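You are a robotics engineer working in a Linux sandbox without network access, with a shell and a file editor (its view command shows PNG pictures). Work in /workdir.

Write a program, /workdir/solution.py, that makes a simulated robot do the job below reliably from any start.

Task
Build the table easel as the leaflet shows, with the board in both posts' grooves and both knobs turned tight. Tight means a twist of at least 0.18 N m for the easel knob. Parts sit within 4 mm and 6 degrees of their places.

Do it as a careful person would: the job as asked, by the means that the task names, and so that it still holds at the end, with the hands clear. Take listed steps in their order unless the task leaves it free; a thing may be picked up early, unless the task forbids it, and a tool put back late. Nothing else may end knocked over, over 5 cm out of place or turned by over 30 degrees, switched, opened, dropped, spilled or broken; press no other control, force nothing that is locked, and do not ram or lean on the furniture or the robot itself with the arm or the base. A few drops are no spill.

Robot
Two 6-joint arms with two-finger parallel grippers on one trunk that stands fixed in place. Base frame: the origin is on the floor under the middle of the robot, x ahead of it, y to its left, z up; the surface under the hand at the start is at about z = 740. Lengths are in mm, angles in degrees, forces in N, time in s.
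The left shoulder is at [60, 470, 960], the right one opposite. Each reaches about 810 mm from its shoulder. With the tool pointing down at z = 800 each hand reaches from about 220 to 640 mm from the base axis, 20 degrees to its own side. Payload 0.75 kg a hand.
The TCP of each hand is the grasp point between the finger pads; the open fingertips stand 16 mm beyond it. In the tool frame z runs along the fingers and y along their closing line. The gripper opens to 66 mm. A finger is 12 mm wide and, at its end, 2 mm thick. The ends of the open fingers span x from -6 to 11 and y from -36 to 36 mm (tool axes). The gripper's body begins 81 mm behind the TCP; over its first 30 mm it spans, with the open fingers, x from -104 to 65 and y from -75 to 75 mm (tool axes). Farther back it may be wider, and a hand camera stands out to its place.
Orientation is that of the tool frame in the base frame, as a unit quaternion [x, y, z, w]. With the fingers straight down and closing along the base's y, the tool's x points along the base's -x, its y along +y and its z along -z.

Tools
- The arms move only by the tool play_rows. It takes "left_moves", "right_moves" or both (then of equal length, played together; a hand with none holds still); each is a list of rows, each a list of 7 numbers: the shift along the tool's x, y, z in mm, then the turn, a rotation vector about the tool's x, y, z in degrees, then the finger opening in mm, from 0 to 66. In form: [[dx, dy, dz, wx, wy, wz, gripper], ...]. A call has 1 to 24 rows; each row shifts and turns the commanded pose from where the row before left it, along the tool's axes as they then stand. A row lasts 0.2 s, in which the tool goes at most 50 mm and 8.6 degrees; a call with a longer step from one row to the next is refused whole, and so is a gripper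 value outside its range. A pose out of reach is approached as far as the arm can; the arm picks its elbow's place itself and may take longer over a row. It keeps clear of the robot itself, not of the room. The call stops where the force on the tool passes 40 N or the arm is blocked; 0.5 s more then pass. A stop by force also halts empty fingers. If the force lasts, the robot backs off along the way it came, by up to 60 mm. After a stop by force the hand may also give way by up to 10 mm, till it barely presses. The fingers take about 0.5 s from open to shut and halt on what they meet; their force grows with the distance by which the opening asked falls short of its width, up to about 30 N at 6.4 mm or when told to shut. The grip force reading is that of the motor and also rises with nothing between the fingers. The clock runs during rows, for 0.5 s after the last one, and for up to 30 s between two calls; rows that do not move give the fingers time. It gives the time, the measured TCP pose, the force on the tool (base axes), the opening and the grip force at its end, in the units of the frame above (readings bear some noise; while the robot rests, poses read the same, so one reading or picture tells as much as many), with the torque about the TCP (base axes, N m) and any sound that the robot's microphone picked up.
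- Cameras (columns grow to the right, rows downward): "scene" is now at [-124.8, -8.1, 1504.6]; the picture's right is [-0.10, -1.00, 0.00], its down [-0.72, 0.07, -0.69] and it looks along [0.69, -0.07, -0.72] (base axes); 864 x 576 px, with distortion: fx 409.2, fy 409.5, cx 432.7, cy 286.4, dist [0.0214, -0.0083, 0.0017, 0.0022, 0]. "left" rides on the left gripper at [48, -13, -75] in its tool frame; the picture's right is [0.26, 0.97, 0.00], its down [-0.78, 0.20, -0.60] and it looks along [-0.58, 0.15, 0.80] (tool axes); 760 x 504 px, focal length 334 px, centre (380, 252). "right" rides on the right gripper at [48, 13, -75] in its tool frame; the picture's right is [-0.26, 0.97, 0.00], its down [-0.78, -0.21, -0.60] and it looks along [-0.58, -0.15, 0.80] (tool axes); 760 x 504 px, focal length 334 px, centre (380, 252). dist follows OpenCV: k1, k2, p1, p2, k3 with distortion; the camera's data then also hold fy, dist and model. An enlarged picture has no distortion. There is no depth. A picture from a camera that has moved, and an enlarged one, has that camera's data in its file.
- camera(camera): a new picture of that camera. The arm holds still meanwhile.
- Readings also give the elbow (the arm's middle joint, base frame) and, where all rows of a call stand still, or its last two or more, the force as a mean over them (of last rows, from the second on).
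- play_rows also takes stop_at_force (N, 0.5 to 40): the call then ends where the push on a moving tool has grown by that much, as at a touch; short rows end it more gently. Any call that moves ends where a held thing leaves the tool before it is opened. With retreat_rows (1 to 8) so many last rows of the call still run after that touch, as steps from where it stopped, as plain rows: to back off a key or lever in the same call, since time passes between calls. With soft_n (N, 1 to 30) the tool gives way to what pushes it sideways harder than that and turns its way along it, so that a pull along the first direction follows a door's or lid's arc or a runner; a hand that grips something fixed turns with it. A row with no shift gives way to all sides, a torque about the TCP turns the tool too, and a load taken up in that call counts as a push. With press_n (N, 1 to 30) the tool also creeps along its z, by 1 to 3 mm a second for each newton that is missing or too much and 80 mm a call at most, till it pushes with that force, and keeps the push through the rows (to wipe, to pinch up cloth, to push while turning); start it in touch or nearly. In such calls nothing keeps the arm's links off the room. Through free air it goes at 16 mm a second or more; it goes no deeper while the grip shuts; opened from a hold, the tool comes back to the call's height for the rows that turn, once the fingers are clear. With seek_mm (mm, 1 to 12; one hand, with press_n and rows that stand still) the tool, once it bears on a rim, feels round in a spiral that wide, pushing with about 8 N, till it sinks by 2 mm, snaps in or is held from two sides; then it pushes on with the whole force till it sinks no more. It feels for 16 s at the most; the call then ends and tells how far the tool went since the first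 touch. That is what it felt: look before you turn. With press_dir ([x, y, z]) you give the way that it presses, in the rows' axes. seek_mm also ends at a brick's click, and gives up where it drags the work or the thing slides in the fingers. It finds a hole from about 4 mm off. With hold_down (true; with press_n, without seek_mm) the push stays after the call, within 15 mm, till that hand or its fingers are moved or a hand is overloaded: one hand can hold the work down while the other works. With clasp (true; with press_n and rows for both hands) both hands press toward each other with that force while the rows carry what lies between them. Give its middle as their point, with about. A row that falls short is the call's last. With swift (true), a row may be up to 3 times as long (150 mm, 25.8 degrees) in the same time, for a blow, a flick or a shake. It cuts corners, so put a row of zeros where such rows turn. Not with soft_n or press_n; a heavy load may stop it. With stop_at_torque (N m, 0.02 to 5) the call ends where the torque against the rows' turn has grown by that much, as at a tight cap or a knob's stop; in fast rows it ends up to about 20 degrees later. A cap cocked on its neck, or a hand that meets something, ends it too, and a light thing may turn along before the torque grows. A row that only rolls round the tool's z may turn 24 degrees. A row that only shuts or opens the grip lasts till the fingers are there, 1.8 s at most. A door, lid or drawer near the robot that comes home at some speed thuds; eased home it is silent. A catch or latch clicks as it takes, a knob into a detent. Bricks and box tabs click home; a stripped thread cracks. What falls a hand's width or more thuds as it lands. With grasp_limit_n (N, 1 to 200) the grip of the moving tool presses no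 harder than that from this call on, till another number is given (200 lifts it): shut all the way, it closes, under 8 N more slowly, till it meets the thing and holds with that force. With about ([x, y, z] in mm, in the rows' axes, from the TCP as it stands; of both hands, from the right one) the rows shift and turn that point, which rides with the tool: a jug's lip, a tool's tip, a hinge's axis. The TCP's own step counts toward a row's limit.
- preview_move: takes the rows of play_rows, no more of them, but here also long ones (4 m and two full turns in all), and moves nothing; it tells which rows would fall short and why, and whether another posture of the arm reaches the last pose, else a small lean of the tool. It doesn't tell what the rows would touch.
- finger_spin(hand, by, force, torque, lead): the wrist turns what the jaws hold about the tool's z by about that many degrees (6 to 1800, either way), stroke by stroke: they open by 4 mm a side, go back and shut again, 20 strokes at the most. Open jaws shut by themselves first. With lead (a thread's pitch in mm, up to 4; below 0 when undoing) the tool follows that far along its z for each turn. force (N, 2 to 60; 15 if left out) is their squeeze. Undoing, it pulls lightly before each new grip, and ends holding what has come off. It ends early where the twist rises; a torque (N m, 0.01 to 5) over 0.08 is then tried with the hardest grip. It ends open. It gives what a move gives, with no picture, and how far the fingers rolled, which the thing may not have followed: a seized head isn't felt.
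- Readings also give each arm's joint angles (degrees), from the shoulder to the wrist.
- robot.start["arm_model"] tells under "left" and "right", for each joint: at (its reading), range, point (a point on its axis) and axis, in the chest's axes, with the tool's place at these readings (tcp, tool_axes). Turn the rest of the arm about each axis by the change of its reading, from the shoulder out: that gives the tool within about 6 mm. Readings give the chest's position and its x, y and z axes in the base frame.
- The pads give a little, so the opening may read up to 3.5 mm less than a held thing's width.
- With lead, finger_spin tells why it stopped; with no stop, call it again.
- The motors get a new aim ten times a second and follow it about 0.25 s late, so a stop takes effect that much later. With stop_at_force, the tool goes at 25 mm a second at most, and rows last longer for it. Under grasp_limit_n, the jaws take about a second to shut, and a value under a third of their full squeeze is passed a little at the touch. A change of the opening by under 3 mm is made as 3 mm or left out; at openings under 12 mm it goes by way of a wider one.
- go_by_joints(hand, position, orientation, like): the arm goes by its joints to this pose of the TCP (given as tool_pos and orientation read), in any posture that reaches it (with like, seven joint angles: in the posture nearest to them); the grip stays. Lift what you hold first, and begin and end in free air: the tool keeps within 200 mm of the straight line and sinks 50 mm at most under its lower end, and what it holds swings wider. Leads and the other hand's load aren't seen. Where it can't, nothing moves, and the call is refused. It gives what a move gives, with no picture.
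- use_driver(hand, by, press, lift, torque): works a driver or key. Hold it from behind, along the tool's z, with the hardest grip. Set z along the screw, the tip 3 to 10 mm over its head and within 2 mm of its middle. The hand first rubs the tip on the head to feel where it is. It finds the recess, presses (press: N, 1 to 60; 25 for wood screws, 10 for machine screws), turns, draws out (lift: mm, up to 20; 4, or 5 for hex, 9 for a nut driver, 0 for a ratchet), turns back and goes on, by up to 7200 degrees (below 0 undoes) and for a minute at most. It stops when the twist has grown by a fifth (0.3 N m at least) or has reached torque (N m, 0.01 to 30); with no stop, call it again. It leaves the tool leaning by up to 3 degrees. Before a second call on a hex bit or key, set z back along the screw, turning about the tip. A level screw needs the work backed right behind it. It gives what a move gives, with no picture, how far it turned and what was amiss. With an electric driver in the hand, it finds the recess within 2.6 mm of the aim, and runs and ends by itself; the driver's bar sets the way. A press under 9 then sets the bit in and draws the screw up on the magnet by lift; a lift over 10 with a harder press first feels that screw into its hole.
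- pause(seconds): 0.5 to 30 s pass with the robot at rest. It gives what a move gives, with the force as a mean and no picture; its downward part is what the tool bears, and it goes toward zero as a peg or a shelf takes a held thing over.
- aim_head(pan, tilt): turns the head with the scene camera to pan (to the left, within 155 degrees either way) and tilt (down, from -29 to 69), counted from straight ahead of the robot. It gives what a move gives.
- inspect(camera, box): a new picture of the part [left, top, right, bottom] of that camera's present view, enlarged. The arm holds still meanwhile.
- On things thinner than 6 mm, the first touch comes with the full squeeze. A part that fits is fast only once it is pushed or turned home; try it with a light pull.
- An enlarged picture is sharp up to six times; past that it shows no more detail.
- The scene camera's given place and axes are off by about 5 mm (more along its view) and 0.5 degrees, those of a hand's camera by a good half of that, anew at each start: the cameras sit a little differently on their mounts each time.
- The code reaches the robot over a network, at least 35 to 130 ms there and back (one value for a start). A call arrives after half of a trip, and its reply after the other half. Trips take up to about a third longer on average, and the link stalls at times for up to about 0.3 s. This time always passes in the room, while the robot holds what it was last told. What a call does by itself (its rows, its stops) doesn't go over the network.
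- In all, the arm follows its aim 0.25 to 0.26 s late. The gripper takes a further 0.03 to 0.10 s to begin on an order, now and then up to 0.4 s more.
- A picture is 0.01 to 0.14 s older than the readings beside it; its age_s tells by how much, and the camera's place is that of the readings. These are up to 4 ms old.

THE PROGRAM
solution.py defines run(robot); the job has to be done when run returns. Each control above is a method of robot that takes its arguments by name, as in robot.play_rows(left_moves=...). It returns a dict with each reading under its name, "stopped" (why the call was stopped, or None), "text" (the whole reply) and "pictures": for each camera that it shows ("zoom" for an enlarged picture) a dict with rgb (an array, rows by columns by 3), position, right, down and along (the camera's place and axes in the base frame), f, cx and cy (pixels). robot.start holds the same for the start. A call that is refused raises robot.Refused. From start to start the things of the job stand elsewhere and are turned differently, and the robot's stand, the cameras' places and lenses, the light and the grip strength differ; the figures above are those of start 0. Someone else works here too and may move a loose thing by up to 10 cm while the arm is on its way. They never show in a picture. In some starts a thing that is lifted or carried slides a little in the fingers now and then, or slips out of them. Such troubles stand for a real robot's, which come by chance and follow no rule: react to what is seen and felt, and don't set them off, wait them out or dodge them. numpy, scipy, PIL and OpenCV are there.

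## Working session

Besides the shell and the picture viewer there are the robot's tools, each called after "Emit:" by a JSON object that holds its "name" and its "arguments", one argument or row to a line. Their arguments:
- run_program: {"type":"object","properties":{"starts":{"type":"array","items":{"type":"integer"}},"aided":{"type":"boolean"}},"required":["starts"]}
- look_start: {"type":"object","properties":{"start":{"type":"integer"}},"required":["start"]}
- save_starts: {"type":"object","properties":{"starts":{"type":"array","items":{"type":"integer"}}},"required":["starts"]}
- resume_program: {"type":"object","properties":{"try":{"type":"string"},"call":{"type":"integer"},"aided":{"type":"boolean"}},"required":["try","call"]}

Start 0 reads:
time_s: 0.0
left_tool_pos: [330.0, 127.1, 1019.7]
left_orientation: [0.002, 1.0, 0.008, -0.006]
left_wrist_force: [-0.7, -0.4, 0.1]
left_moment: [-0.02, -0.03, -0.01]
left_grip_width: 66.0
left_gripper_force: 0.1
left_joint angles: [51.8, 16.2, 0.0, 76.2, 0.0, 88.9, 51.5]
left_elbow: [147.0, 359.1, 1230.9]
right_tool_pos: [383.7, -220.2, 1013.5]
right_orientation: [-0.003, 1.0, -0.006, -0.01]
right_wrist_force: [1.3, 0.9, 0.5]
right_moment: [0.0, -0.02, 0.0]
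right_grip_width: 66.0
right_gripper_force: 0.1
right_joint angles: [37.6, 10.8, 0.0, 85.0, 0.1, 85.5, 37.3]
right_elbow: [151.2, -400.0, 1244.2]
chest position: [-0.1, 0.0, 960.1]
chest axes: [[1.0, 0.0, 0.0], [0.0, 1.0, 0.0], [0.0, 0.0, 1.0]]
head pan, tilt: [-5.6, 46.3]
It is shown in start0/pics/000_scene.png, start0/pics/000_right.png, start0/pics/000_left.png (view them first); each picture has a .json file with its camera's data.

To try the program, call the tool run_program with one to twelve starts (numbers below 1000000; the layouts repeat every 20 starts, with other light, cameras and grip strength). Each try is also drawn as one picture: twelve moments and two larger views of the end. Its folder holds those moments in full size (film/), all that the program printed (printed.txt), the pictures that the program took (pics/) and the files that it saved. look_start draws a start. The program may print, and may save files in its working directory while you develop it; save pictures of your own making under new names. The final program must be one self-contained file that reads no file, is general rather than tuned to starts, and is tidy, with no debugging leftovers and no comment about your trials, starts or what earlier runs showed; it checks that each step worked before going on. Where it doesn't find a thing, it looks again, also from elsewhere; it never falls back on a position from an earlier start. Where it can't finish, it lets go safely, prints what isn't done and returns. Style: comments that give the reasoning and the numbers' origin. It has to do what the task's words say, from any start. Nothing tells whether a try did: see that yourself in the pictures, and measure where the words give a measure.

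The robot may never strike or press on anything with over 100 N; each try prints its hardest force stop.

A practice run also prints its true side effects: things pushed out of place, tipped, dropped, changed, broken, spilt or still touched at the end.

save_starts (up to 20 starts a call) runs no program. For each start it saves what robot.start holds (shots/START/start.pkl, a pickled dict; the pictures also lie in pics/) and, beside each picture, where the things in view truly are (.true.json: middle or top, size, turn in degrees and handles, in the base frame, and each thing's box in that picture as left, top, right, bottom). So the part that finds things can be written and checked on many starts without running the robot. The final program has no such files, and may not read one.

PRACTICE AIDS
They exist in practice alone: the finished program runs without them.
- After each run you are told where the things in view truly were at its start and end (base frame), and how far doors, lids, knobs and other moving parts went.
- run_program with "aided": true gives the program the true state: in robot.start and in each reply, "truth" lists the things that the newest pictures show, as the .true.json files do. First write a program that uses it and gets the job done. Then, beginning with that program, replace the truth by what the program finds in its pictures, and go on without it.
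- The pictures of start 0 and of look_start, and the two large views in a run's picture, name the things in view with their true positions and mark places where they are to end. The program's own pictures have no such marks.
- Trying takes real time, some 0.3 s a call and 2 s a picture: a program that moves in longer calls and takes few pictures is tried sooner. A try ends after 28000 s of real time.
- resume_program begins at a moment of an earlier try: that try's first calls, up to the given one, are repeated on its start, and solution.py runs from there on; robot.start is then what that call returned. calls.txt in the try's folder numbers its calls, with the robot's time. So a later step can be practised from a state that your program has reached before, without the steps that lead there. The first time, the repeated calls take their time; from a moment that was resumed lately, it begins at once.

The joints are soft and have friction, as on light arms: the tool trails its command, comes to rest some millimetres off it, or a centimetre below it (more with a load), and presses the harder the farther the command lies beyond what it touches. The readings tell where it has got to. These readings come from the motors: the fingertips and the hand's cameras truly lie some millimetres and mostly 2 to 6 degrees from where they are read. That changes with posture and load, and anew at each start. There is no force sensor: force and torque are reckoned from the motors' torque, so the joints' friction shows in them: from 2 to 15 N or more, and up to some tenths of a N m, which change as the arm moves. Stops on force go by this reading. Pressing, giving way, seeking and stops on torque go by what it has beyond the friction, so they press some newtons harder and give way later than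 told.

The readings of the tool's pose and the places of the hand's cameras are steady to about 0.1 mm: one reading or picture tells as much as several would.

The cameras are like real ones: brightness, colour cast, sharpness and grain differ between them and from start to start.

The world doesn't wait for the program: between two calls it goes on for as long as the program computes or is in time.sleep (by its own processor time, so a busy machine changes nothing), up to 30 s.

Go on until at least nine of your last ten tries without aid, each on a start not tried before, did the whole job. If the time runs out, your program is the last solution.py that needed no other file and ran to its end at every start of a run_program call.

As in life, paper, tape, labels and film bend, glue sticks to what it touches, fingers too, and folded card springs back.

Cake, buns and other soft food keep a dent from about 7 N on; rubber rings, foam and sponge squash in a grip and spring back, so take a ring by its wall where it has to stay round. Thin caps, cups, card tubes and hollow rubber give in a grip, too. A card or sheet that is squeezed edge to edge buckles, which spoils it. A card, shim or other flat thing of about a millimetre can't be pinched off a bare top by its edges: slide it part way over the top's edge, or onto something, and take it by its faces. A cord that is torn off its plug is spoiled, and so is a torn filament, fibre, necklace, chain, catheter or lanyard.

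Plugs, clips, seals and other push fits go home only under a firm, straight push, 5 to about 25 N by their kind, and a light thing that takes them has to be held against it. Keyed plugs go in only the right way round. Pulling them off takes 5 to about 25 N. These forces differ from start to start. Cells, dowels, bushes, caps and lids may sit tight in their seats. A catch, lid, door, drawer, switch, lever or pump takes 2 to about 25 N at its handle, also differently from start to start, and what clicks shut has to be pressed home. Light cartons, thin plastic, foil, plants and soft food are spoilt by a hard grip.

```bash
cd /workdir; ls -laR . | head -100; nproc; free -g; python3 -V; python3 -c "import cv2, scipy, numpy; print(cv2.__version__, scipy.__version__, numpy.__version__)"
```

```text
.:
total 16
drwxr-xr-x  4 agent agent 4096 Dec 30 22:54 .
drwxr-xr-x 22 root  root  4096 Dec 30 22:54 ..
drwxr-xr-x  2 agent agent 4096 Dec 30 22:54 pics
drwxr-xr-x  3 agent agent 4096 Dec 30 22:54 start0

./pics:
total 8
drwxr-xr-x 2 agent agent 4096 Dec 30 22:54 .
drwxr-xr-x 4 agent agent 4096 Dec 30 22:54 ..

./start0:
total 12
drwxr-xr-x 3 agent agent 4096 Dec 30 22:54 .
drwxr-xr-x 4 agent agent 4096 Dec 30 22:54 ..
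drwxr-xr-x 2 agent agent 4096 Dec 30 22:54 pics

./start0/pics:
total 1540
drwxr-xr-x 2 agent agent   4096 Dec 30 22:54 .
drwxr-xr-x 3 agent agent   4096 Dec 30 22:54 ..
-rw-r--r-- 1 agent agent    196 Jan  1  1970 000_left.json
-rw-r--r-- 1 agent agent 420477 Jan  1  1970 000_left.png
-rw-r--r-- 1 agent agent    198 Jan  1  1970 000_right.json
-rw-r--r-- 1 agent agent 572131 Jan  1  1970 000_right.png
-rw-r--r-- 1 agent agent    274 Jan  1  1970 000_scene.json
-rw-r--r-- 1 agent agent 559420 Jan  1  1970 000_scene.png
2
               total        used        free      shared  buff/cache   available
Mem:               3           0           3           0           0           3
Swap:              0           0           0
Python 3.13.15
4.12.0 1.16.1 2.3.5
```

View /workdir/start0/pics/000_scene.png

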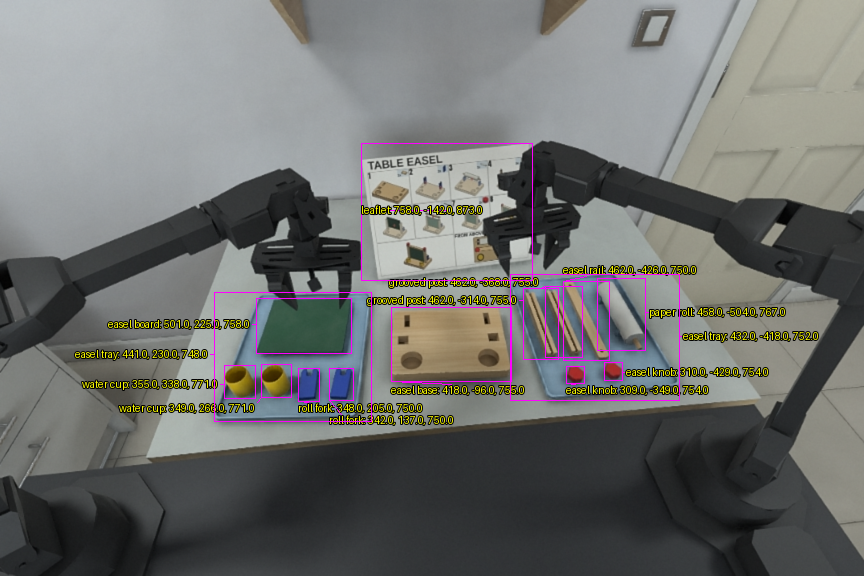

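View /workdir/start0/pics/000_right.png

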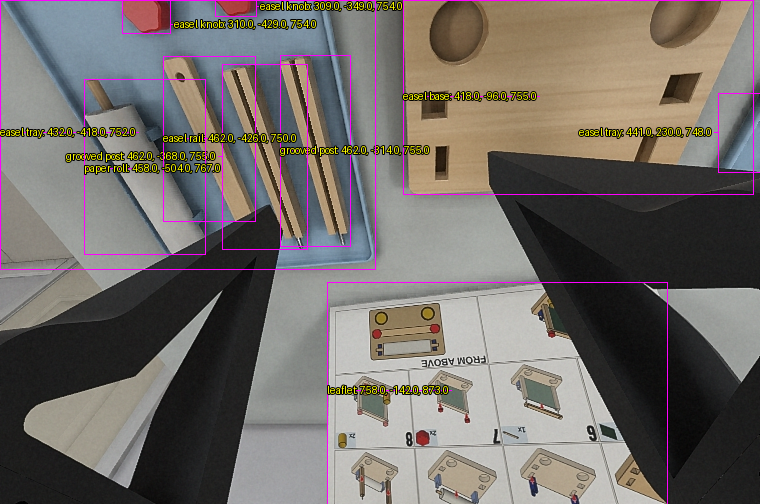

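View /workdir/start0/pics/000_left.png

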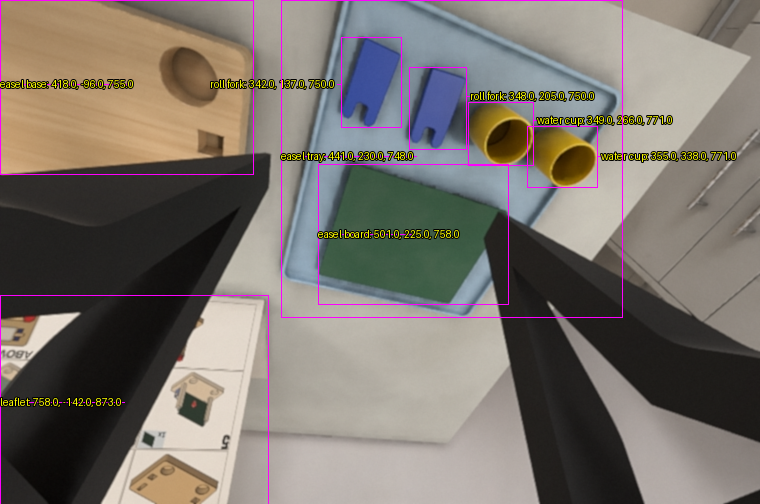

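Emit:
{"name": "save_starts", "arguments": {
  "starts": [0,1,2,3,4,5,6,7,8,9,10,11,12,13,14,15,16,17,18,19]
}}

```text
shots/0: start.pkl, pics/000_scene.true.json, pics/000_right.true.json, pics/000_left.true.json
shots/1: start.pkl, pics/000_scene.true.json, pics/000_right.true.json, pics/000_left.true.json
shots/2: start.pkl, pics/000_scene.true.json, pics/000_right.true.json, pics/000_left.true.json
shots/3: start.pkl, pics/000_scene.true.json, pics/000_right.true.json, pics/000_left.true.json
shots/4: start.pkl, pics/000_scene.true.json, pics/000_right.true.json, pics/000_left.true.json
shots/5: start.pkl, pics/000_scene.true.json, pics/000_right.true.json, pics/000_left.true.json
shots/6: start.pkl, pics/000_scene.true.json, pics/000_right.true.json, pics/000_left.true.json
shots/7: start.pkl, pics/000_scene.true.json, pics/000_right.true.json, pics/000_left.true.json
shots/8: start.pkl, pics/000_scene.true.json, pics/000_right.true.json, pics/000_left.true.json
shots/9: start.pkl, pics/000_scene.true.json, pics/000_right.true.json, pics/000_left.true.json
shots/10: start.pkl, pics/000_scene.true.json, pics/000_right.true.json, pics/000_left.true.json
shots/11: start.pkl, pics/000_scene.true.json, pics/000_right.true.json, pics/000_left.true.json
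shots/12: start.pkl, pics/000_scene.true.json, pics/000_right.true.json, pics/000_left.true.json
shots/13: start.pkl, pics/000_scene.true.json, pics/000_right.true.json, pics/000_left.true.json
shots/14: start.pkl, pics/000_scene.true.json, pics/000_right.true.json, pics/000_left.true.json
shots/15: start.pkl, pics/000_scene.true.json, pics/000_right.true.json, pics/000_left.true.json
shots/16: start.pkl, pics/000_scene.true.json, pics/000_right.true.json, pics/000_left.true.json
shots/17: start.pkl, pics/000_scene.true.json, pics/000_right.true.json, pics/000_left.true.json
shots/18: start.pkl, pics/000_scene.true.json, pics/000_right.true.json, pics/000_left.true.json
shots/19: start.pkl, pics/000_scene.true.json, pics/000_right.true.json, pics/000_left.true.json
```

```bash
cd /workdir; cat start0/pics/*.json; ls -R shots | head -30; ls pics | head
```

```text
{"position": [283.4, 112.9, 1094.2], "right": [-0.2528, 0.9673, 0.0207], "down": [0.7845, 0.1924, 0.5896], "along": [0.5664, 0.1652, -0.8074], "f": 333.6, "cx": 380.0, "cy": 252.0, "age_s": 0.044}{"position": [335.9, -207.0, 1088.1], "right": [0.2503, 0.9681, -0.0152], "down": [0.7881, -0.1946, 0.584], "along": [0.5624, -0.1582, -0.8116], "f": 333.6, "cx": 380.0, "cy": 252.0, "age_s": 0.018}{"position": [-124.8, -8.1, 1504.6], "right": [-0.0974, -0.9952, 0.0], "down": [-0.7201, 0.0704, -0.6903], "along": [0.687, -0.0672, -0.7235], "f": 409.2, "cx": 432.7, "cy": 286.4, "fy": 409.5, "dist": [0.0214, -0.0083, 0.0017, 0.0022, 0], "model": "radial", "age_s": 0.022}shots:
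0
1
10
11
12
13
14
15
16
17
18
19
2
3
4
5
6
7
8
9

shots/0:
pics
start.pkl

shots/0/pics:
000_left.json
000_left.png
000_left.true.json
```

```bash
cd /workdir; cat shots/0/pics/000_scene.true.json; echo; python3 -c "
import pickle
d=pickle.load(open('shots/0/start.pkl','rb'))
for k,v in d.items():
    if k=='pictures':
        for c,p in v.items(): print(c,{a:(b if a!='rgb' else b.shape) for a,b in p.items()})
    else: print(k,':',v)
"
```

```text
{"time_s": 0.0, "things": [{"name": "easel base", "centre": [418.0, -96.0, 755.0], "size": [250.0, 172.0, 30.0], "yaw": -93.0, "tilt": 0, "foot_top_z": [740.0, 770.0], "box": [391, 307, 511, 381]}, {"name": "roll fork", "centre": [348.0, 205.0, 750.0], "size": [34.0, 68.0, 12.0], "yaw": -91.0, "tilt": 0, "foot_top_z": [744.0, 756.0], "box": [298, 368, 319, 401]}, {"name": "grooved post", "centre": [462.0, -314.0, 755.0], "size": [22.0, 22.0, 202.0], "yaw": -51.0, "tilt": 90, "foot_top_z": [744.0, 766.0], "box": [523, 288, 558, 359]}, {"name": "water cup", "centre": [355.0, 338.0, 771.0], "size": [44.0, 44.0, 54.0], "yaw": -95.0, "tilt": 0, "foot_top_z": [744.0, 798.0], "box": [224, 365, 255, 398]}, {"name": "roll fork", "centre": [342.0, 137.0, 750.0], "size": [34.0, 68.0, 12.0], "yaw": -98.0, "tilt": 0, "foot_top_z": [744.0, 756.0], "box": [329, 368, 353, 400]}, {"name": "grooved post", "centre": [462.0, -368.0, 755.0], "size": [22.0, 22.0, 202.0], "yaw": -51.0, "tilt": 90, "foot_top_z": [744.0, 766.0], "box": [545, 286, 582, 357]}, {"name": "water cup", "centre": [349.0, 266.0, 771.0], "size": [44.0, 44.0, 54.0], "yaw": -95.0, "tilt": 0, "foot_top_z": [744.0, 798.0], "box": [261, 364, 291, 397]}, {"name": "easel board", "centre": [501.0, 225.0, 758.0], "size": [189.0, 156.0, 4.0], "yaw": -95.0, "tilt": 0, "foot_top_z": [756.0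, 760.0], "box": [256, 298, 351, 353]}, {"name": "easel rail", "centre": [462.0, -426.0, 750.0], "size": [232.0, 24.0, 12.0], "yaw": 1.0, "tilt": 0, "foot_top_z": [744.0, 756.0], "box": [563, 281, 609, 360]}, {"name": "paper roll", "centre": [458.0, -504.0, 767.0], "size": [212.0, 42.0, 42.0], "yaw": 1.0, "tilt": 0, "foot_top_z": [746.0, 788.0], "box": [597, 278, 645, 350]}, {"name": "easel knob", "centre": [309.0, -349.0, 754.0], "size": [33.0, 33.0, 21.0], "yaw": 91.0, "tilt": 0, "foot_top_z": [744.0, 765.0], "box": [566, 366, 584, 383]}, {"name": "easel knob", "centre": [310.0, -429.0, 754.0], "size": [33.0, 33.0, 21.0], "yaw": 91.0, "tilt": 0, "foot_top_z": [744.0, 765.0], "box": [604, 362, 622, 380]}, {"name": "easel tray", "centre": [441.0, 230.0, 748.0], "size": [280.0, 330.0, 16.0], "yaw": -95.0, "tilt": 0, "foot_top_z": [740.0, 756.0], "box": [214, 292, 371, 421]}, {"name": "easel tray", "centre": [432.0, -418.0, 752.0], "size": [280.0, 330.0, 25.0], "yaw": -89.0, "tilt": 0, "foot_top_z": [740.0, 765.0], "box": [510, 274, 679, 400]}, {"name": "leaflet", "centre": [758.0, -142.0, 873.0], "size": [420.0, 193.0, 265.0], "yaw": -85.0, "tilt": 0, "foot_top_z": [740.0, 1005.0], "box": [361, 143, 532, 280]}]}
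stopped : None
text : time_s: 0.0
left_tool_pos: [330.0, 127.1, 1019.7]
left_orientation: [0.002, 1.0, 0.008, -0.006]
left_wrist_force: [-0.7, -0.4, 0.1]
left_moment: [-0.02, -0.03, -0.01]
left_grip_width: 66.0
left_gripper_force: 0.1
left_joint angles: [51.8, 16.2, 0.0, 76.2, 0.0, 88.9, 51.5]
left_elbow: [147.0, 359.1, 1230.9]
right_tool_pos: [383.7, -220.2, 1013.5]
right_orientation: [-0.003, 1.0, -0.006, -0.01]
right_wrist_force: [1.3, 0.9, 0.5]
right_moment: [0.0, -0.02, 0.0]
right_grip_width: 66.0
right_gripper_force: 0.1
right_joint angles: [37.6, 10.8, 0.0, 85.0, 0.1, 85.5, 37.3]
right_elbow: [151.2, -400.0, 1244.2]
chest position: [-0.1, 0.0, 960.1]
chest axes: [[1.0, 0.0, 0.0], [0.0, 1.0, 0.0], [0.0, 0.0, 1.0]]
head pan, tilt: [-5.6, 46.3]
time_s : 0.0
left_tool_pos : [330.0, 127.1, 1019.7]
left_orientation : [0.002, 1.0, 0.008, -0.006]
left_wrist_force : [-0.7, -0.4, 0.1]
left_moment : [-0.02, -0.03, -0.01]
left_grip_width : 66.0
left_gripper_force : 0.1
left_joint angles : [51.8, 16.2, 0.0, 76.2, 0.0, 88.9, 51.5]
left_elbow : [147.0, 359.1, 1230.9]
right_tool_pos : [383.7, -220.2, 1013.5]
right_orientation : [-0.003, 1.0, -0.006, -0.01]
right_wrist_force : [1.3, 0.9, 0.5]
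right_moment : [0.0, -0.02, 0.0]
right_grip_width : 66.0
right_gripper_force : 0.1
right_joint angles : [37.6, 10.8, 0.0, 85.0, 0.1, 85.5, 37.3]
right_elbow : [151.2, -400.0, 1244.2]
chest position : [-0.1, 0.0, 960.1]
chest axes : [[1.0, 0.0, 0.0], [0.0, 1.0, 0.0], [0.0, 0.0, 1.0]]
head pan, tilt : [-5.6, 46.3]
scene {'position': array([-124.8,   -8.1, 1504.6]), 'right': array([-0.0974, -0.9952,  0.    ]), 'down': array([-0.7201,  0.0704, -0.6903]), 'along': array([ 0.687 , -0.0672, -0.7235]), 'f': 409.2, 'cx': 432.7, 'cy': 286.4, 'fy': 409.5, 'dist': array([ 0.0214, -0.0083,  0.0017,  0.0022,  0.    ]), 'model': 'radial', 'age_s': 0.022, 'rgb': (576, 864, 3)}
right {'position': array([ 335.9, -207. , 1088.1]), 'right': array([ 0.2503,  0.9681, -0.0152]), 'down': array([ 0.7881, -0.1946,  0.584 ]), 'along': array([ 0.5624, -0.1582, -0.8116]), 'f': 333.6, 'cx': 380.0, 'cy': 252.0, 'age_s': 0.018, 'rgb': (504, 760, 3)}
left {'position': array([ 283.4,  112.9, 1094.2]), 'right': array([-0.2528,  0.9673,  0.0207]), 'down': array([0.7845, 0.1924, 0.5896]), 'along': array([ 0.5664,  0.1652, -0.8074]), 'f': 333.6, 'cx': 380.0, 'cy': 252.0, 'age_s': 0.044, 'rgb': (504, 760, 3)}
arm_model : {'left': {'at': [51.77, 16.2, 0.0, 76.15, 0.03, 88.88, 51.52], 'range': [[-175.0, 175.0], [-104.0, 70.0], [0.0, 0.0], [2.0, 178.0], [-175.0, 175.0], [-105.0, 126.0], [-175.0, 175.0]], 'point': [[60.0, 470.0, -48.0], [60.0, 470.0, 0.0], [60.0, 470.0, 0.0], [147.2, 359.3, 271.5], [270.8, 202.4, 263.3], [332.6, 123.9, 259.2], [331.2, 125.6, 154.4]], 'axis': [[0.0, 0.0, -1.0], [0.7856, 0.6188, 0.0], [0.0, 0.0, 0.0], [0.7856, 0.6188, 0.0], [-0.6183, 0.7849, 0.0411], [0.7856, 0.6188, -0.0005], [0.0137, -0.0166, 0.9998]], 'slides': [False, False, False, False, False, False, False], 'tcp': [330.0, 127.2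, 59.5], 'tool_axes': [[-0.9999, 0.0035, 0.013], [0.0037, 0.9999, 0.0165], [-0.0129, 0.0166, -0.9998]]}, 'right': {'at': [37.61, 10.81, 0.0, 84.99, 0.13, 85.49, 37.26], 'range': [[-175.0, 175.0], [-104.0, 70.0], [0.0, 0.0], [2.0, 178.0], [-175.0, 175.0], [-105.0, 126.0], [-175.0, 175.0]], 'point': [[60.0, -470.0, -48.1], [60.0, -470.0, 0.0], [60.0, -470.0, 0.0], [150.9, -400.0, 283.5], [308.5, -278.5, 263.3], [387.3, -217.8, 253.2], [385.3, -219.1, 148.5]], 'axis': [[0.0, 0.0, 1.0], [-0.6103, 0.7922, 0.0], [0.0, 0.0, 0.0], [-0.6103, 0.7922, 0.0], [0.7881, 0.6072, -0.101], [-0.6101, 0.7923, 0.0023], [-0.0192, -0.0119, -0.9997]], 'slides': [False, False, False, False, False, False, False], 'tcp': [383.6, -220.2, 53.5], 'tool_axes': [[-0.9998, -0.005, 0.0184], [-0.0052, 0.9999, -0.0118], [-0.0184, -0.0118, -0.9998]]}}
```

```bash
cd /workdir; mkdir -p dev; python3 -c "
import cv2, numpy as np
for g in range(2):
    ims=[cv2.imread(f'shots/{i}/pics/000_scene.png')[90:480,100:800] for i in range(g*10,g*10+10)]
    rows=[np.hstack(ims[i:i+2]) for i in range(0,10,2)]
    cv2.imwrite(f'dev/all{g}.png',np.vstack(rows))
"
```

```text
(no output)
```

View /workdir/dev/all0.png

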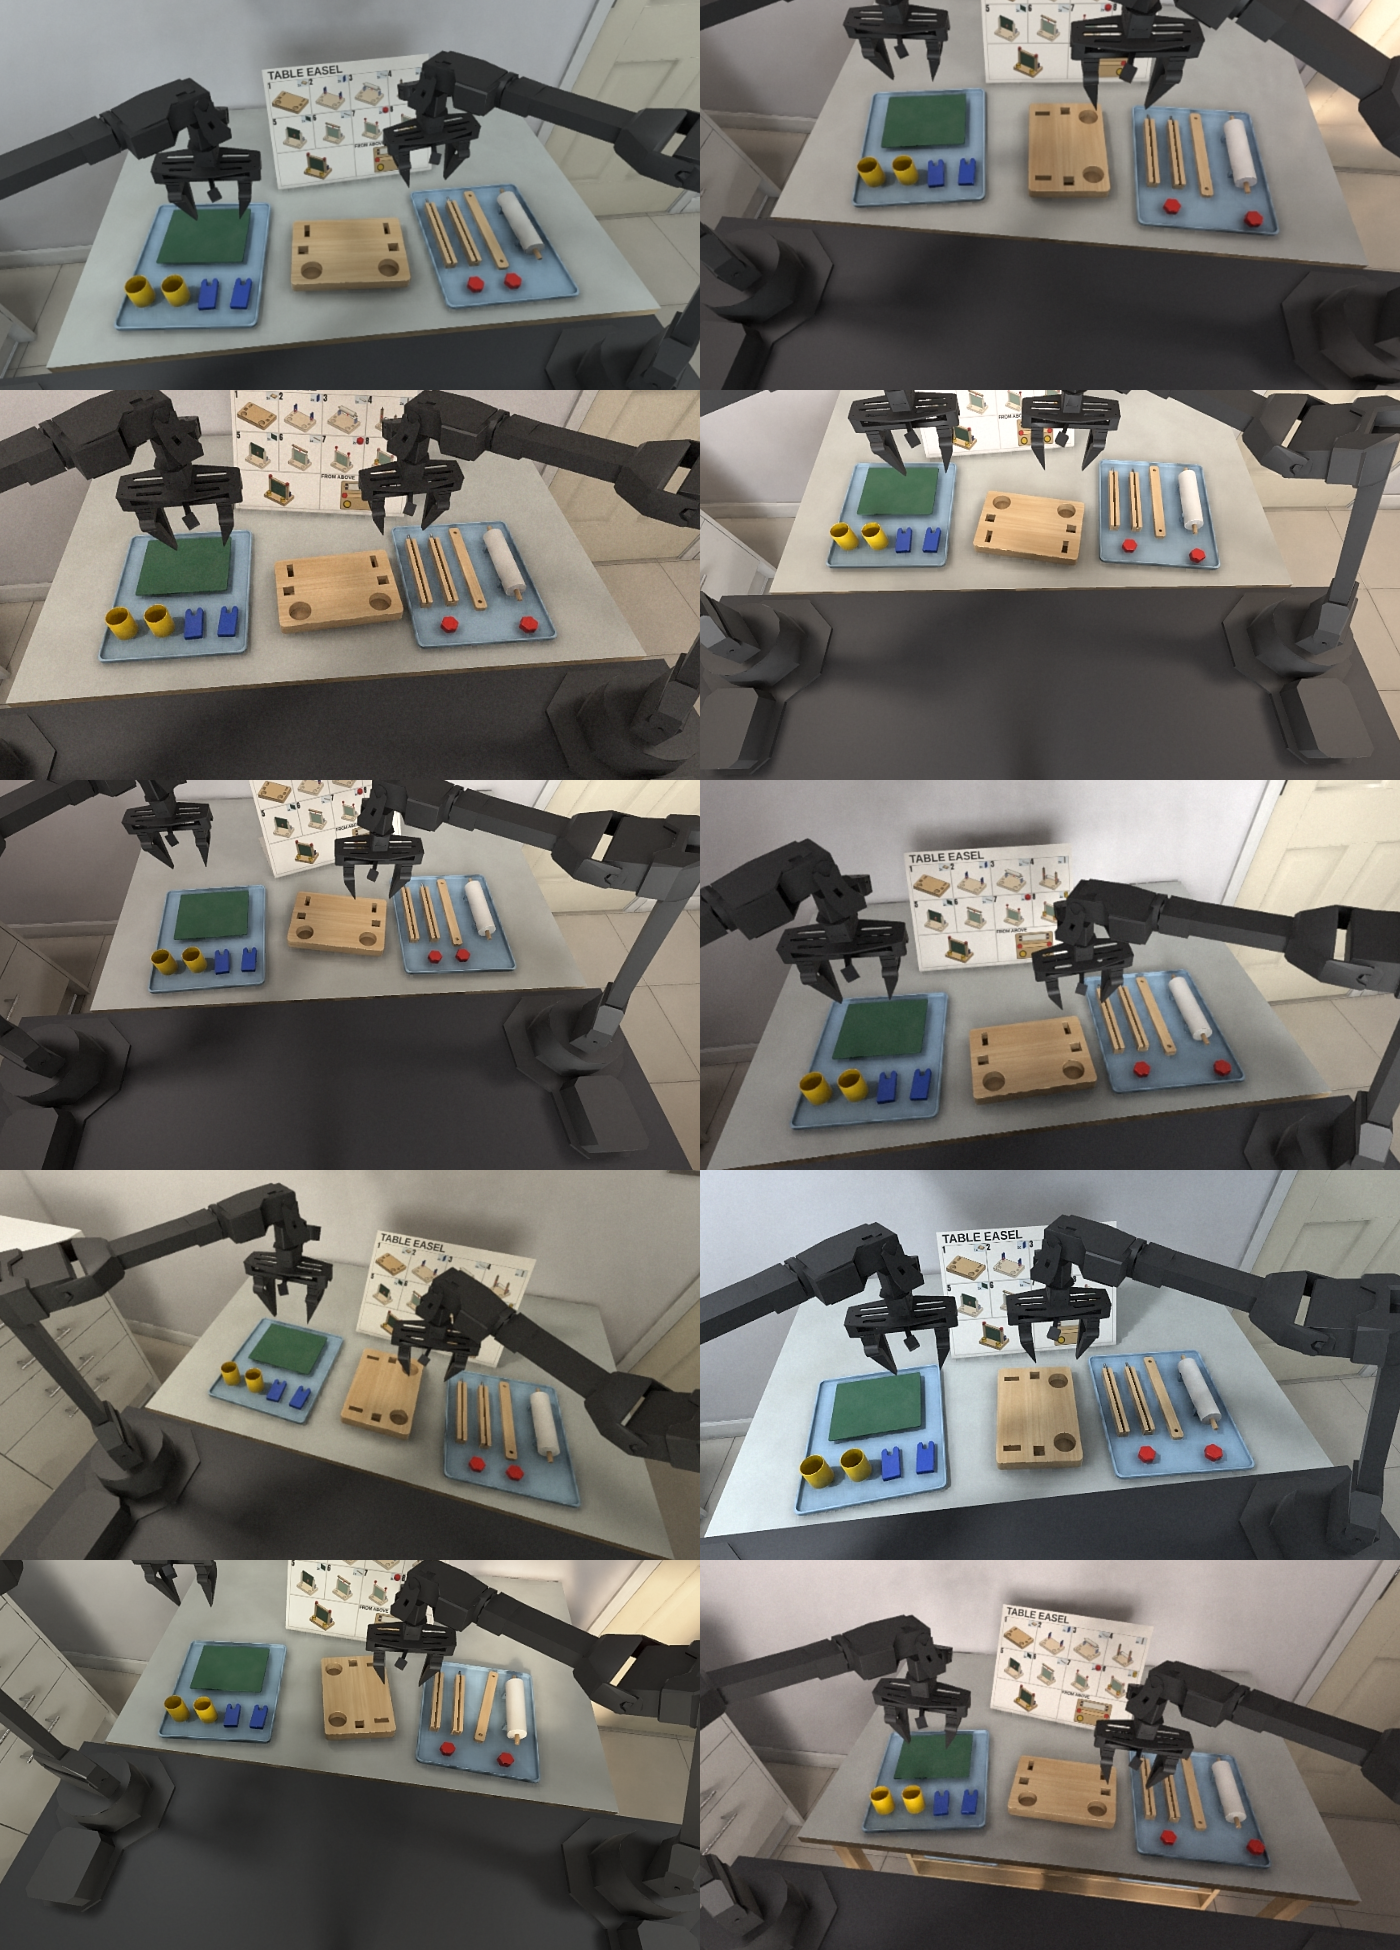

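View /workdir/dev/all1.png

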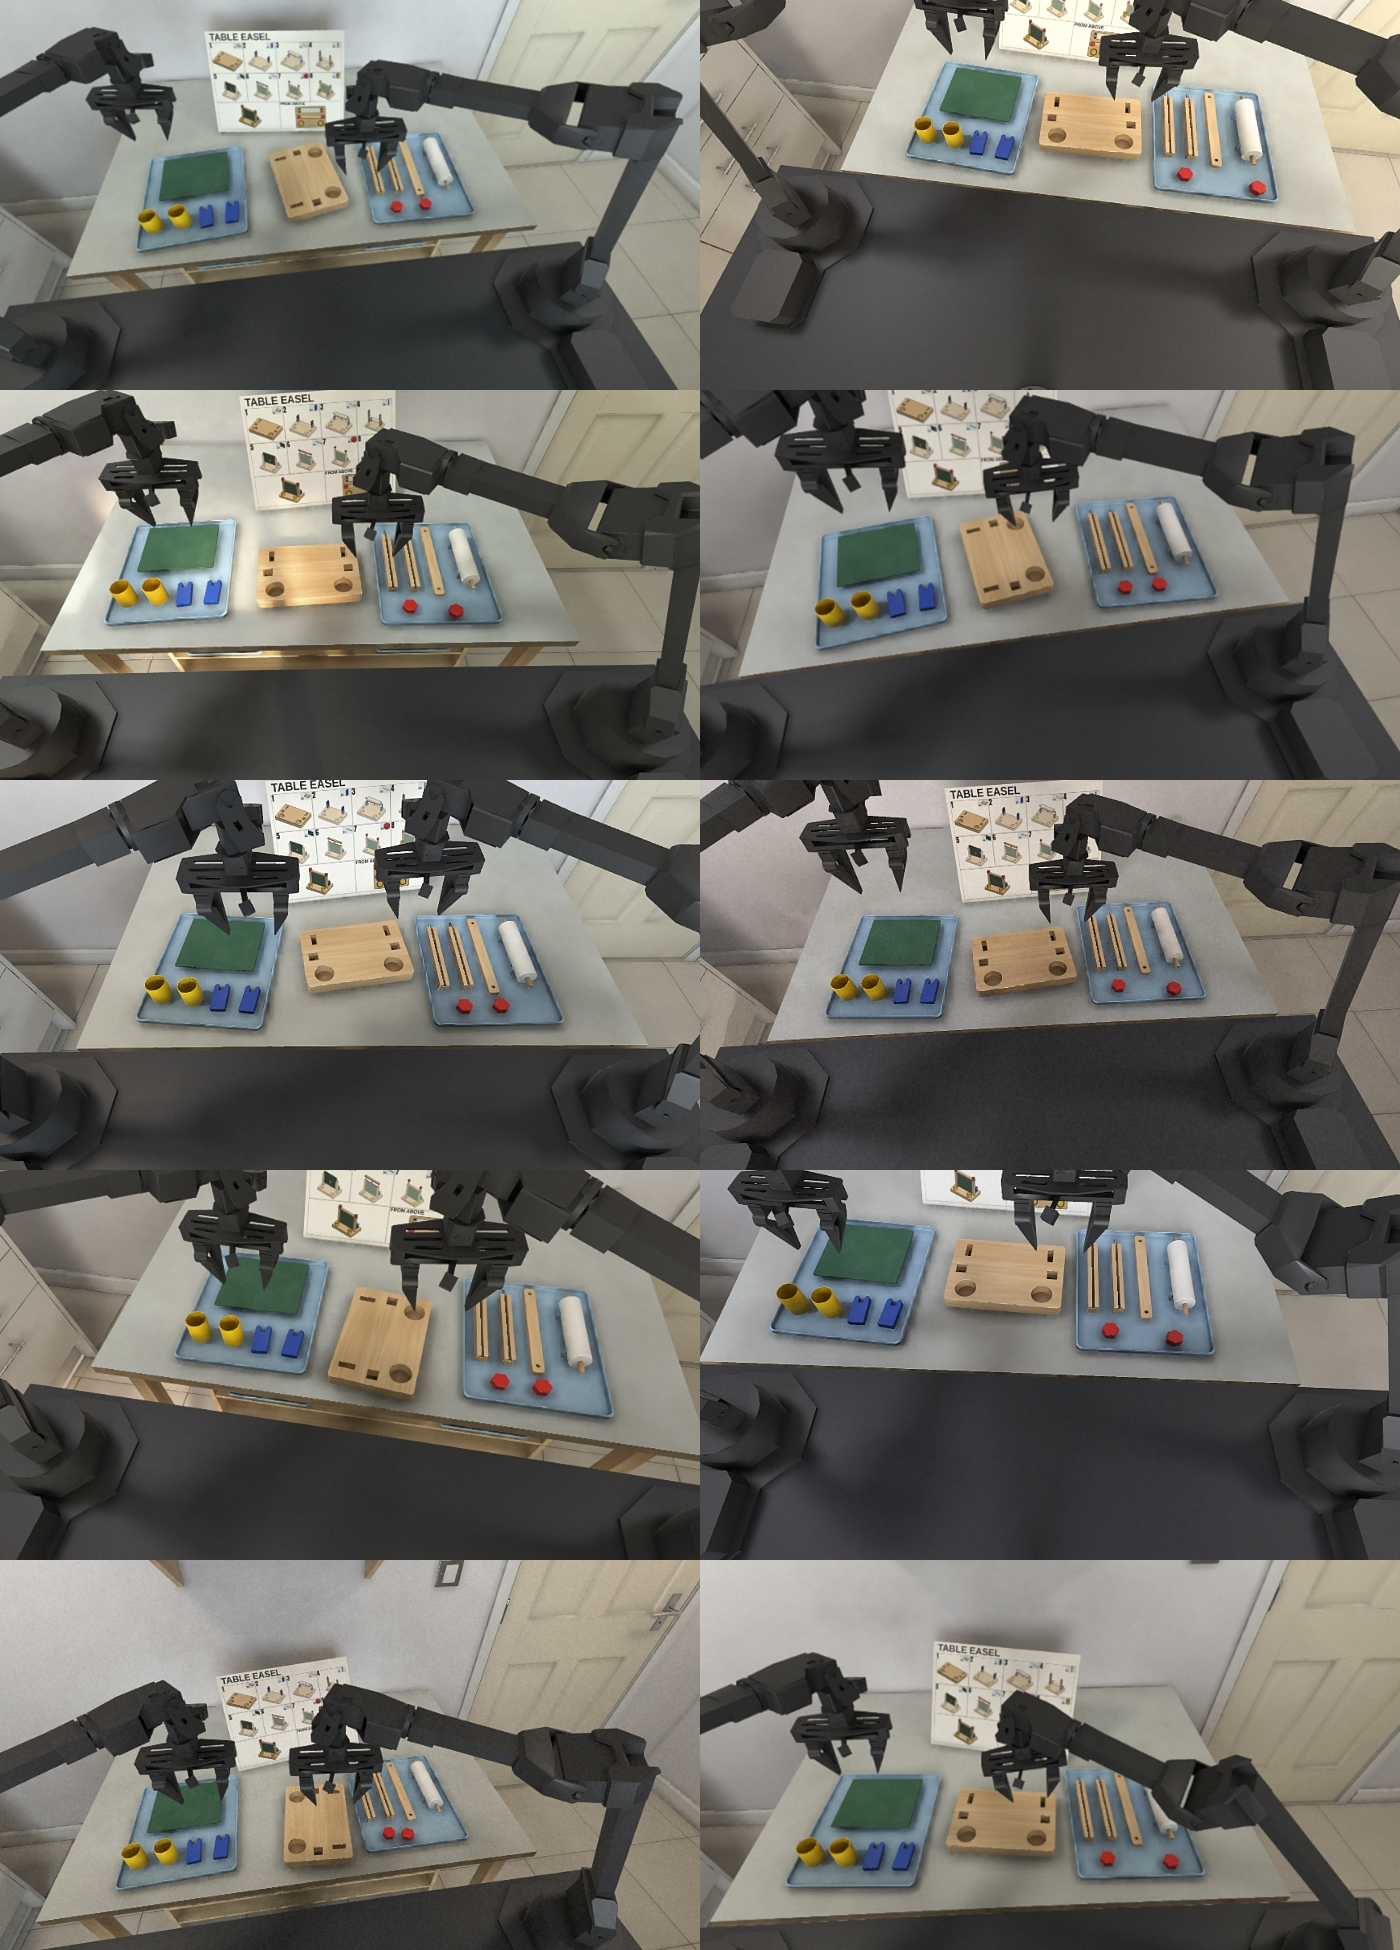

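```bash
cd /workdir; python3 -c "
import json
for i in range(20):
    t=json.load(open(f'shots/{i}/pics/000_scene.true.json'))['things']
    print('--',i)
    s=''
    for x in sorted(t,key=lambda x:x['name']):
        s+='%s %s y%d t%d; '%(x['name'].split()[-1],[int(c) for c in x['centre']],x['yaw'],x['tilt'])
    print(s)
    if i<6: print({x['name']:x['size'] for x in t})
"
```

```text
-- 0
base [418, -96, 755] y-93 t0; board [501, 225, 758] y-95 t0; knob [309, -349, 754] y91 t0; knob [310, -429, 754] y91 t0; rail [462, -426, 750] y1 t0; tray [441, 230, 748] y-95 t0; tray [432, -418, 752] y-89 t0; post [462, -314, 755] y-51 t90; post [462, -368, 755] y-51 t90; leaflet [758, -142, 873] y-85 t0; roll [458, -504, 767] y1 t0; fork [348, 205, 750] y-91 t0; fork [342, 137, 750] y-98 t0; cup [355, 338, 771] y-95 t0; cup [349, 266, 771] y-95 t0; 
{'easel base': [250.0, 172.0, 30.0], 'roll fork': [34.0, 68.0, 12.0], 'grooved post': [22.0, 22.0, 202.0], 'water cup': [44.0, 44.0, 54.0], 'easel board': [189.0, 156.0, 4.0], 'easel rail': [232.0, 24.0, 12.0], 'paper roll': [212.0, 42.0, 42.0], 'easel knob': [33.0, 33.0, 21.0], 'easel tray': [280.0, 330.0, 25.0], 'leaflet': [420.0, 193.0, 265.0]}
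-- 1
base [453, -17, 755] y5 t0; board [506, 321, 758] y-81 t0; knob [318, -240, 754] y90 t0; knob [303, -400, 754] y38 t0; rail [470, -318, 750] y0 t0; tray [447, 312, 748] y-81 t0; tray [440, -310, 752] y-90 t0; post [471, -206, 755] y-59 t90; post [471, -260, 755] y-59 t90; roll [465, -396, 767] y0 t0; fork [362, 266, 750] y-77 t0; fork [372, 199, 750] y-84 t0; cup [338, 397, 771] y-81 t0; cup [349, 325, 771] y-81 t0; 
{'easel base': [250.0, 172.0, 30.0], 'roll fork': [34.0, 68.0, 12.0], 'grooved post': [22.0, 22.0, 202.0], 'water cup': [44.0, 44.0, 54.0], 'easel board': [189.0, 156.0, 4.0], 'easel rail': [232.0, 24.0, 12.0], 'paper roll': [212.0, 42.0, 42.0], 'easel knob': [33.0, 33.0, 21.0], 'easel tray': [280.0, 330.0, 25.0]}
-- 2
base [425, -73, 755] y-86 t0; board [518, 251, 758] y-90 t0; knob [318, -290, 754] y90 t0; knob [306, -447, 754] y152 t0; rail [470, -368, 750] y0 t0; tray [440, -360, 752] y-90 t0; tray [458, 252, 748] y-90 t0; post [471, -256, 755] y-59 t90; post [471, -310, 755] y-59 t90; leaflet [771, -68, 873] y-99 t0; roll [465, -446, 767] y0 t0; fork [367, 220, 750] y-86 t0; fork [366, 152, 750] y-93 t0; cup [364, 353, 771] y-90 t0; cup [363, 281, 771] y-90 t0; 
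{'easel base': [250.0, 172.0, 30.0], 'roll fork': [34.0, 68.0, 12.0], 'grooved post': [22.0, 22.0, 202.0], 'water cup': [44.0, 44.0, 54.0], 'easel board': [189.0, 156.0, 4.0], 'easel rail': [232.0, 24.0, 12.0], 'paper roll': [212.0, 42.0, 42.0], 'easel knob': [33.0, 33.0, 21.0], 'easel tray': [280.0, 330.0, 16.0], 'leaflet': [420.0, 193.0, 265.0]}
-- 3
base [393, -9, 755] y80 t0; board [513, 331, 758] y-90 t0; knob [331, -245, 754] y84 t0; knob [301, -400, 754] y-180 t0; rail [475, -337, 750] y-6 t0; tray [453, 332, 748] y-90 t0; tray [446, -327, 752] y-96 t0; post [487, -226, 755] y-65 t90; post [482, -280, 755] y-65 t90; roll [463, -415, 767] y-6 t0; fork [362, 300, 750] y-86 t0; fork [361, 232, 750] y-93 t0; cup [359, 432, 771] y-90 t0; cup [358, 361, 771] y-90 t0; 
{'easel base': [250.0, 172.0, 30.0], 'roll fork': [34.0, 68.0, 12.0], 'grooved post': [22.0, 22.0, 202.0], 'water cup': [44.0, 44.0, 54.0], 'easel board': [189.0, 156.0, 4.0], 'easel rail': [232.0, 24.0, 12.0], 'paper roll': [212.0, 42.0, 42.0], 'easel knob': [33.0, 33.0, 21.0], 'easel tray': [280.0, 330.0, 25.0]}
-- 4
base [447, -62, 755] y-100 t0; board [493, 278, 758] y-88 t0; knob [323, -298, 754] y-161 t0; knob [324, -369, 754] y89 t0; rail [476, -370, 750] y-1 t0; tray [433, 276, 748] y-88 t0; tray [446, -361, 752] y-91 t0; post [479, -258, 755] y-53 t90; post [478, -312, 755] y-53 t90; roll [470, -448, 767] y-1 t0; fork [344, 240, 750] y-84 t0; fork [346, 172, 750] y-91 t0; cup [335, 373, 771] y-88 t0; cup [338, 301, 771] y-88 t0; 
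{'easel base': [250.0, 172.0, 30.0], 'roll fork': [34.0, 68.0, 12.0], 'grooved post': [22.0, 22.0, 202.0], 'water cup': [44.0, 44.0, 54.0], 'easel board': [189.0, 156.0, 4.0], 'easel rail': [232.0, 24.0, 12.0], 'paper roll': [212.0, 42.0, 42.0], 'easel knob': [33.0, 33.0, 21.0], 'easel tray': [280.0, 330.0, 25.0]}
-- 5
base [379, -62, 755] y-88 t0; board [504, 262, 758] y-93 t0; knob [318, -289, 754] y89 t0; knob [301, -456, 754] y-79 t0; rail [469, -370, 750] y-1 t0; tray [439, -361, 752] y-91 t0; tray [444, 265, 748] y-93 t0; post [472, -258, 755] y-61 t90; post [471, -312, 755] y-61 t90; roll [462, -448, 767] y-1 t0; fork [351, 236, 750] y-89 t0; fork [348, 168, 750] y-96 t0; cup [353, 369, 771] y-93 t0; cup [350, 297, 771] y-93 t0; 
{'easel base': [250.0, 172.0, 30.0], 'roll fork': [34.0, 68.0, 12.0], 'grooved post': [22.0, 22.0, 202.0], 'water cup': [44.0, 44.0, 54.0], 'easel board': [189.0, 156.0, 4.0], 'easel rail': [232.0, 24.0, 12.0], 'paper roll': [212.0, 42.0, 42.0], 'easel knob': [33.0, 33.0, 21.0], 'easel tray': [280.0, 330.0, 16.0]}
-- 6
base [456, 53, 755] y-1 t0; board [527, 354, 758] y-93 t0; knob [309, -188, 754] y93 t0; knob [314, -268, 754] y93 t0; rail [465, -258, 750] y3 t0; tray [435, -251, 752] y-87 t0; tray [467, 357, 748] y-93 t0; post [460, -146, 755] y-48 t90; post [463, -200, 755] y-48 t90; leaflet [749, -31, 873] y-94 t0; roll [465, -336, 767] y3 t0; fork [374, 328, 750] y-89 t0; fork [371, 260, 750] y-96 t0; cup [376, 461, 771] y-93 t0; cup [373, 389, 771] y-93 t0; 
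-- 7
base [405, -83, 755] y-4 t0; board [472, 266, 758] y-85 t0; knob [279, -291, 754] y88 t0; knob [268, -424, 754] y-77 t0; rail [429, -373, 750] y-2 t0; tray [412, 261, 748] y-85 t0; tray [399, -364, 752] y-92 t0; post [433, -262, 755] y-59 t90; post [432, -315, 755] y-59 t90; leaflet [703, -104, 873] y-90 t0; roll [421, -451, 767] y-2 t0; fork [324, 222, 750] y-81 t0; fork [329, 154, 750] y-88 t0; cup [309, 354, 771] y-85 t0; cup [315, 282, 771] y-85 t0; 
-- 8
base [453, 44, 755] y-168 t0; board [494, 393, 758] y-85 t0; knob [325, -189, 754] y87 t0; knob [316, -321, 754] y-36 t0; rail [476, -289, 750] y168 t0; tray [434, 388, 748] y-85 t0; tray [443, -266, 752] y-93 t0; post [479, -163, 755] y-61 t90; post [476, -217, 755] y-61 t90; leaflet [764, 68, 873] y-94 t0; roll [463, -353, 767] y-3 t0; fork [346, 347, 750] y-81 t0; fork [353, 279, 750] y-88 t0; cup [331, 479, 771] y-85 t0; cup [337, 407, 771] y-85 t0; 
-- 9
base [476, -2, 755] y-93 t0; board [547, 345, 758] y-81 t0; knob [368, -240, 754] y90 t0; knob [368, -424, 754] y-92 t0; rail [520, -318, 750] y0 t0; tray [488, 335, 748] y-81 t0; tray [490, -310, 752] y-90 t0; post [521, -206, 755] y-60 t90; post [521, -260, 755] y-60 t90; roll [515, -396, 767] y0 t0; fork [404, 288, 750] y-77 t0; fork [415, 221, 750] y-84 t0; cup [378, 419, 771] y-81 t0; cup [390, 348, 771] y-81 t0; 
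-- 10
base [502, -8, 755] y13 t0; board [556, 316, 758] y-85 t0; knob [372, -246, 754] y90 t0; knob [371, -326, 754] y90 t0; rail [523, -325, 750] y0 t0; tray [497, 311, 748] y-85 t0; tray [493, -317, 752] y-90 t0; post [525, -213, 755] y-52 t90; post [524, -267, 755] y-52 t90; roll [517, -403, 767] y0 t0; fork [409, 270, 750] y-81 t0; fork [415, 202, 750] y-88 t0; cup [393, 402, 771] y-85 t0; cup [400, 330, 771] y-85 t0; 
-- 11
base [437, -60, 755] y-89 t0; board [500, 238, 758] y-94 t0; knob [318, -290, 754] y90 t0; knob [303, -452, 754] y116 t0; rail [470, -368, 750] y0 t0; tray [440, 242, 748] y-94 t0; tray [440, -360, 752] y-90 t0; post [471, -256, 755] y-60 t90; post [471, -310, 755] y-60 t90; roll [465, -446, 767] y0 t0; fork [347, 216, 750] y-90 t0; fork [343, 148, 750] y-97 t0; cup [352, 348, 771] y-94 t0; cup [347, 277, 771] y-94 t0; 
-- 12
base [473, 50, 755] y-87 t0; board [569, 393, 758] y-86 t0; knob [368, -190, 754] y90 t0; knob [353, -294, 754] y52 t0; rail [520, -268, 750] y0 t0; tray [509, 389, 748] y-86 t0; tray [490, -260, 752] y-90 t0; post [521, -156, 755] y-55 t90; post [521, -210, 755] y-55 t90; roll [515, -346, 767] y0 t0; fork [420, 351, 750] y-82 t0; fork [425, 283, 750] y-89 t0; cup [408, 483, 771] y-86 t0; cup [413, 411, 771] y-86 t0; 
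-- 13
base [445, -27, 755] y9 t0; board [498, 277, 758] y-84 t0; knob [312, -293, 754] y87 t0; knob [308, -373, 754] y87 t0; rail [460, -378, 750] y-3 t0; tray [439, 270, 748] y-84 t0; tray [430, -369, 752] y-93 t0; post [466, -266, 755] y-54 t90; post [463, -320, 755] y-54 t90; roll [451, -456, 767] y-3 t0; fork [352, 228, 750] y-80 t0; fork [359, 161, 750] y-87 t0; cup [334, 360, 771] y-84 t0; cup [341, 288, 771] y-84 t0; 
-- 14
base [465, -54, 755] y-81 t0; board [501, 273, 758] y-95 t0; knob [316, -290, 754] y91 t0; knob [317, -370, 754] y91 t0; rail [469, -365, 750] y1 t0; tray [439, -358, 752] y-89 t0; tray [441, 279, 748] y-95 t0; post [468, -253, 755] y-50 t90; post [469, -307, 755] y-50 t90; roll [465, -443, 767] y1 t0; fork [347, 254, 750] y-91 t0; fork [341, 187, 750] y-98 t0; cup [355, 387, 771] y-95 t0; cup [349, 315, 771] y-95 t0; 
-- 15
base [413, -6, 755] y-83 t0; board [493, 318, 758] y-94 t0; knob [318, -240, 754] y90 t0; knob [302, -373, 754] y117 t0; rail [470, -318, 750] y0 t0; tray [440, -310, 752] y-90 t0; tray [433, 321, 748] y-94 t0; post [471, -206, 755] y-57 t90; post [471, -260, 755] y-57 t90; roll [465, -396, 767] y0 t0; fork [340, 295, 750] y-90 t0; fork [336, 227, 750] y-97 t0; cup [345, 427, 771] y-94 t0; cup [340, 355, 771] y-94 t0; 
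-- 16
base [434, -1, 755] y-6 t0; board [549, 288, 758] y-89 t0; knob [368, -240, 754] y90 t0; knob [368, -320, 754] y90 t0; rail [520, -318, 750] y0 t0; tray [489, 287, 748] y-89 t0; post [521, -206, 755] y-51 t90; post [521, -260, 755] y-51 t90; roll [515, -396, 767] y0 t0; fork [398, 253, 750] y-85 t0; fork [399, 185, 750] y-92 t0; cup [393, 386, 771] y-89 t0; cup [393, 314, 771] y-89 t0; 
-- 17
base [462, 83, 755] y-93 t0; board [513, 411, 758] y-94 t0; knob [326, -139, 754] y89 t0; knob [313, -268, 754] y-129 t0; rail [478, -219, 750] y-1 t0; tray [454, 416, 748] y-94 t0; tray [448, -210, 752] y-91 t0; post [480, -107, 755] y-57 t90; post [479, -161, 755] y-57 t90; roll [472, -297, 767] y-1 t0; fork [360, 391, 750] y-90 t0; fork [355, 323, 750] y-97 t0; cup [367, 523, 771] y-94 t0; cup [361, 451, 771] y-94 t0; 
-- 18
base [443, -53, 755] y176 t0; board [552, 307, 758] y-88 t0; knob [376, -239, 754] y91 t0; knob [367, -288, 754] y176 t0; rail [529, -316, 750] y1 t0; tray [492, 304, 748] y-88 t0; tray [499, -308, 752] y-89 t0; post [529, -204, 755] y-48 t90; post [529, -258, 755] y-48 t90; roll [525, -394, 767] y1 t0; fork [403, 268, 750] y-84 t0; fork [406, 200, 750] y-91 t0; cup [393, 400, 771] y-88 t0; cup [396, 328, 771] y-88 t0; 
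-- 19
base [438, 47, 755] y-96 t0; board [510, 368, 758] y-93 t0; knob [323, -186, 754] y89 t0; knob [310, -324, 754] y-152 t0; rail [474, -265, 750] y-1 t0; tray [450, 371, 748] y-93 t0; tray [444, -257, 752] y-91 t0; post [476, -153, 755] y-58 t90; post [475, -207, 755] y-58 t90; leaflet [789, 49, 873] y-104 t0; roll [468, -343, 767] y-1 t0; fork [357, 343, 750] y-89 t0; fork [354, 275, 750] y-96 t0; cup [360, 476, 771] y-93 t0; cup [357, 404, 771] y-93 t0; 
```

```bash
cd /workdir; cat > solution.py <<'EOF'
import numpy as np
def run(robot):
    print([m for m in dir(robot) if not m.startswith('_')])
    r=robot.play_rows(left_moves=[[0,30,0,0,0,0,66]]*6, right_moves=[[0,-30,0,0,0,0,66]]*6)
    print(r['text']); print(r.keys()); print(r['pictures'].keys())
    r=robot.camera(camera='scene'); print(r['text'])
    for box in ([360,140,450,215],[445,135,535,210],[365,205,455,280],[450,200,540,275],[360,135,540,285],[385,295,520,390],[515,270,680,395],[215,290,375,420]):
        r=robot.inspect(camera='scene',box=box)
        print({k:(v if k!='rgb' else v.shape) for k,v in r['pictures']['zoom'].items()}, r['time_s'])
    print(r['text'])
EOF
```

```text
(no output)
```

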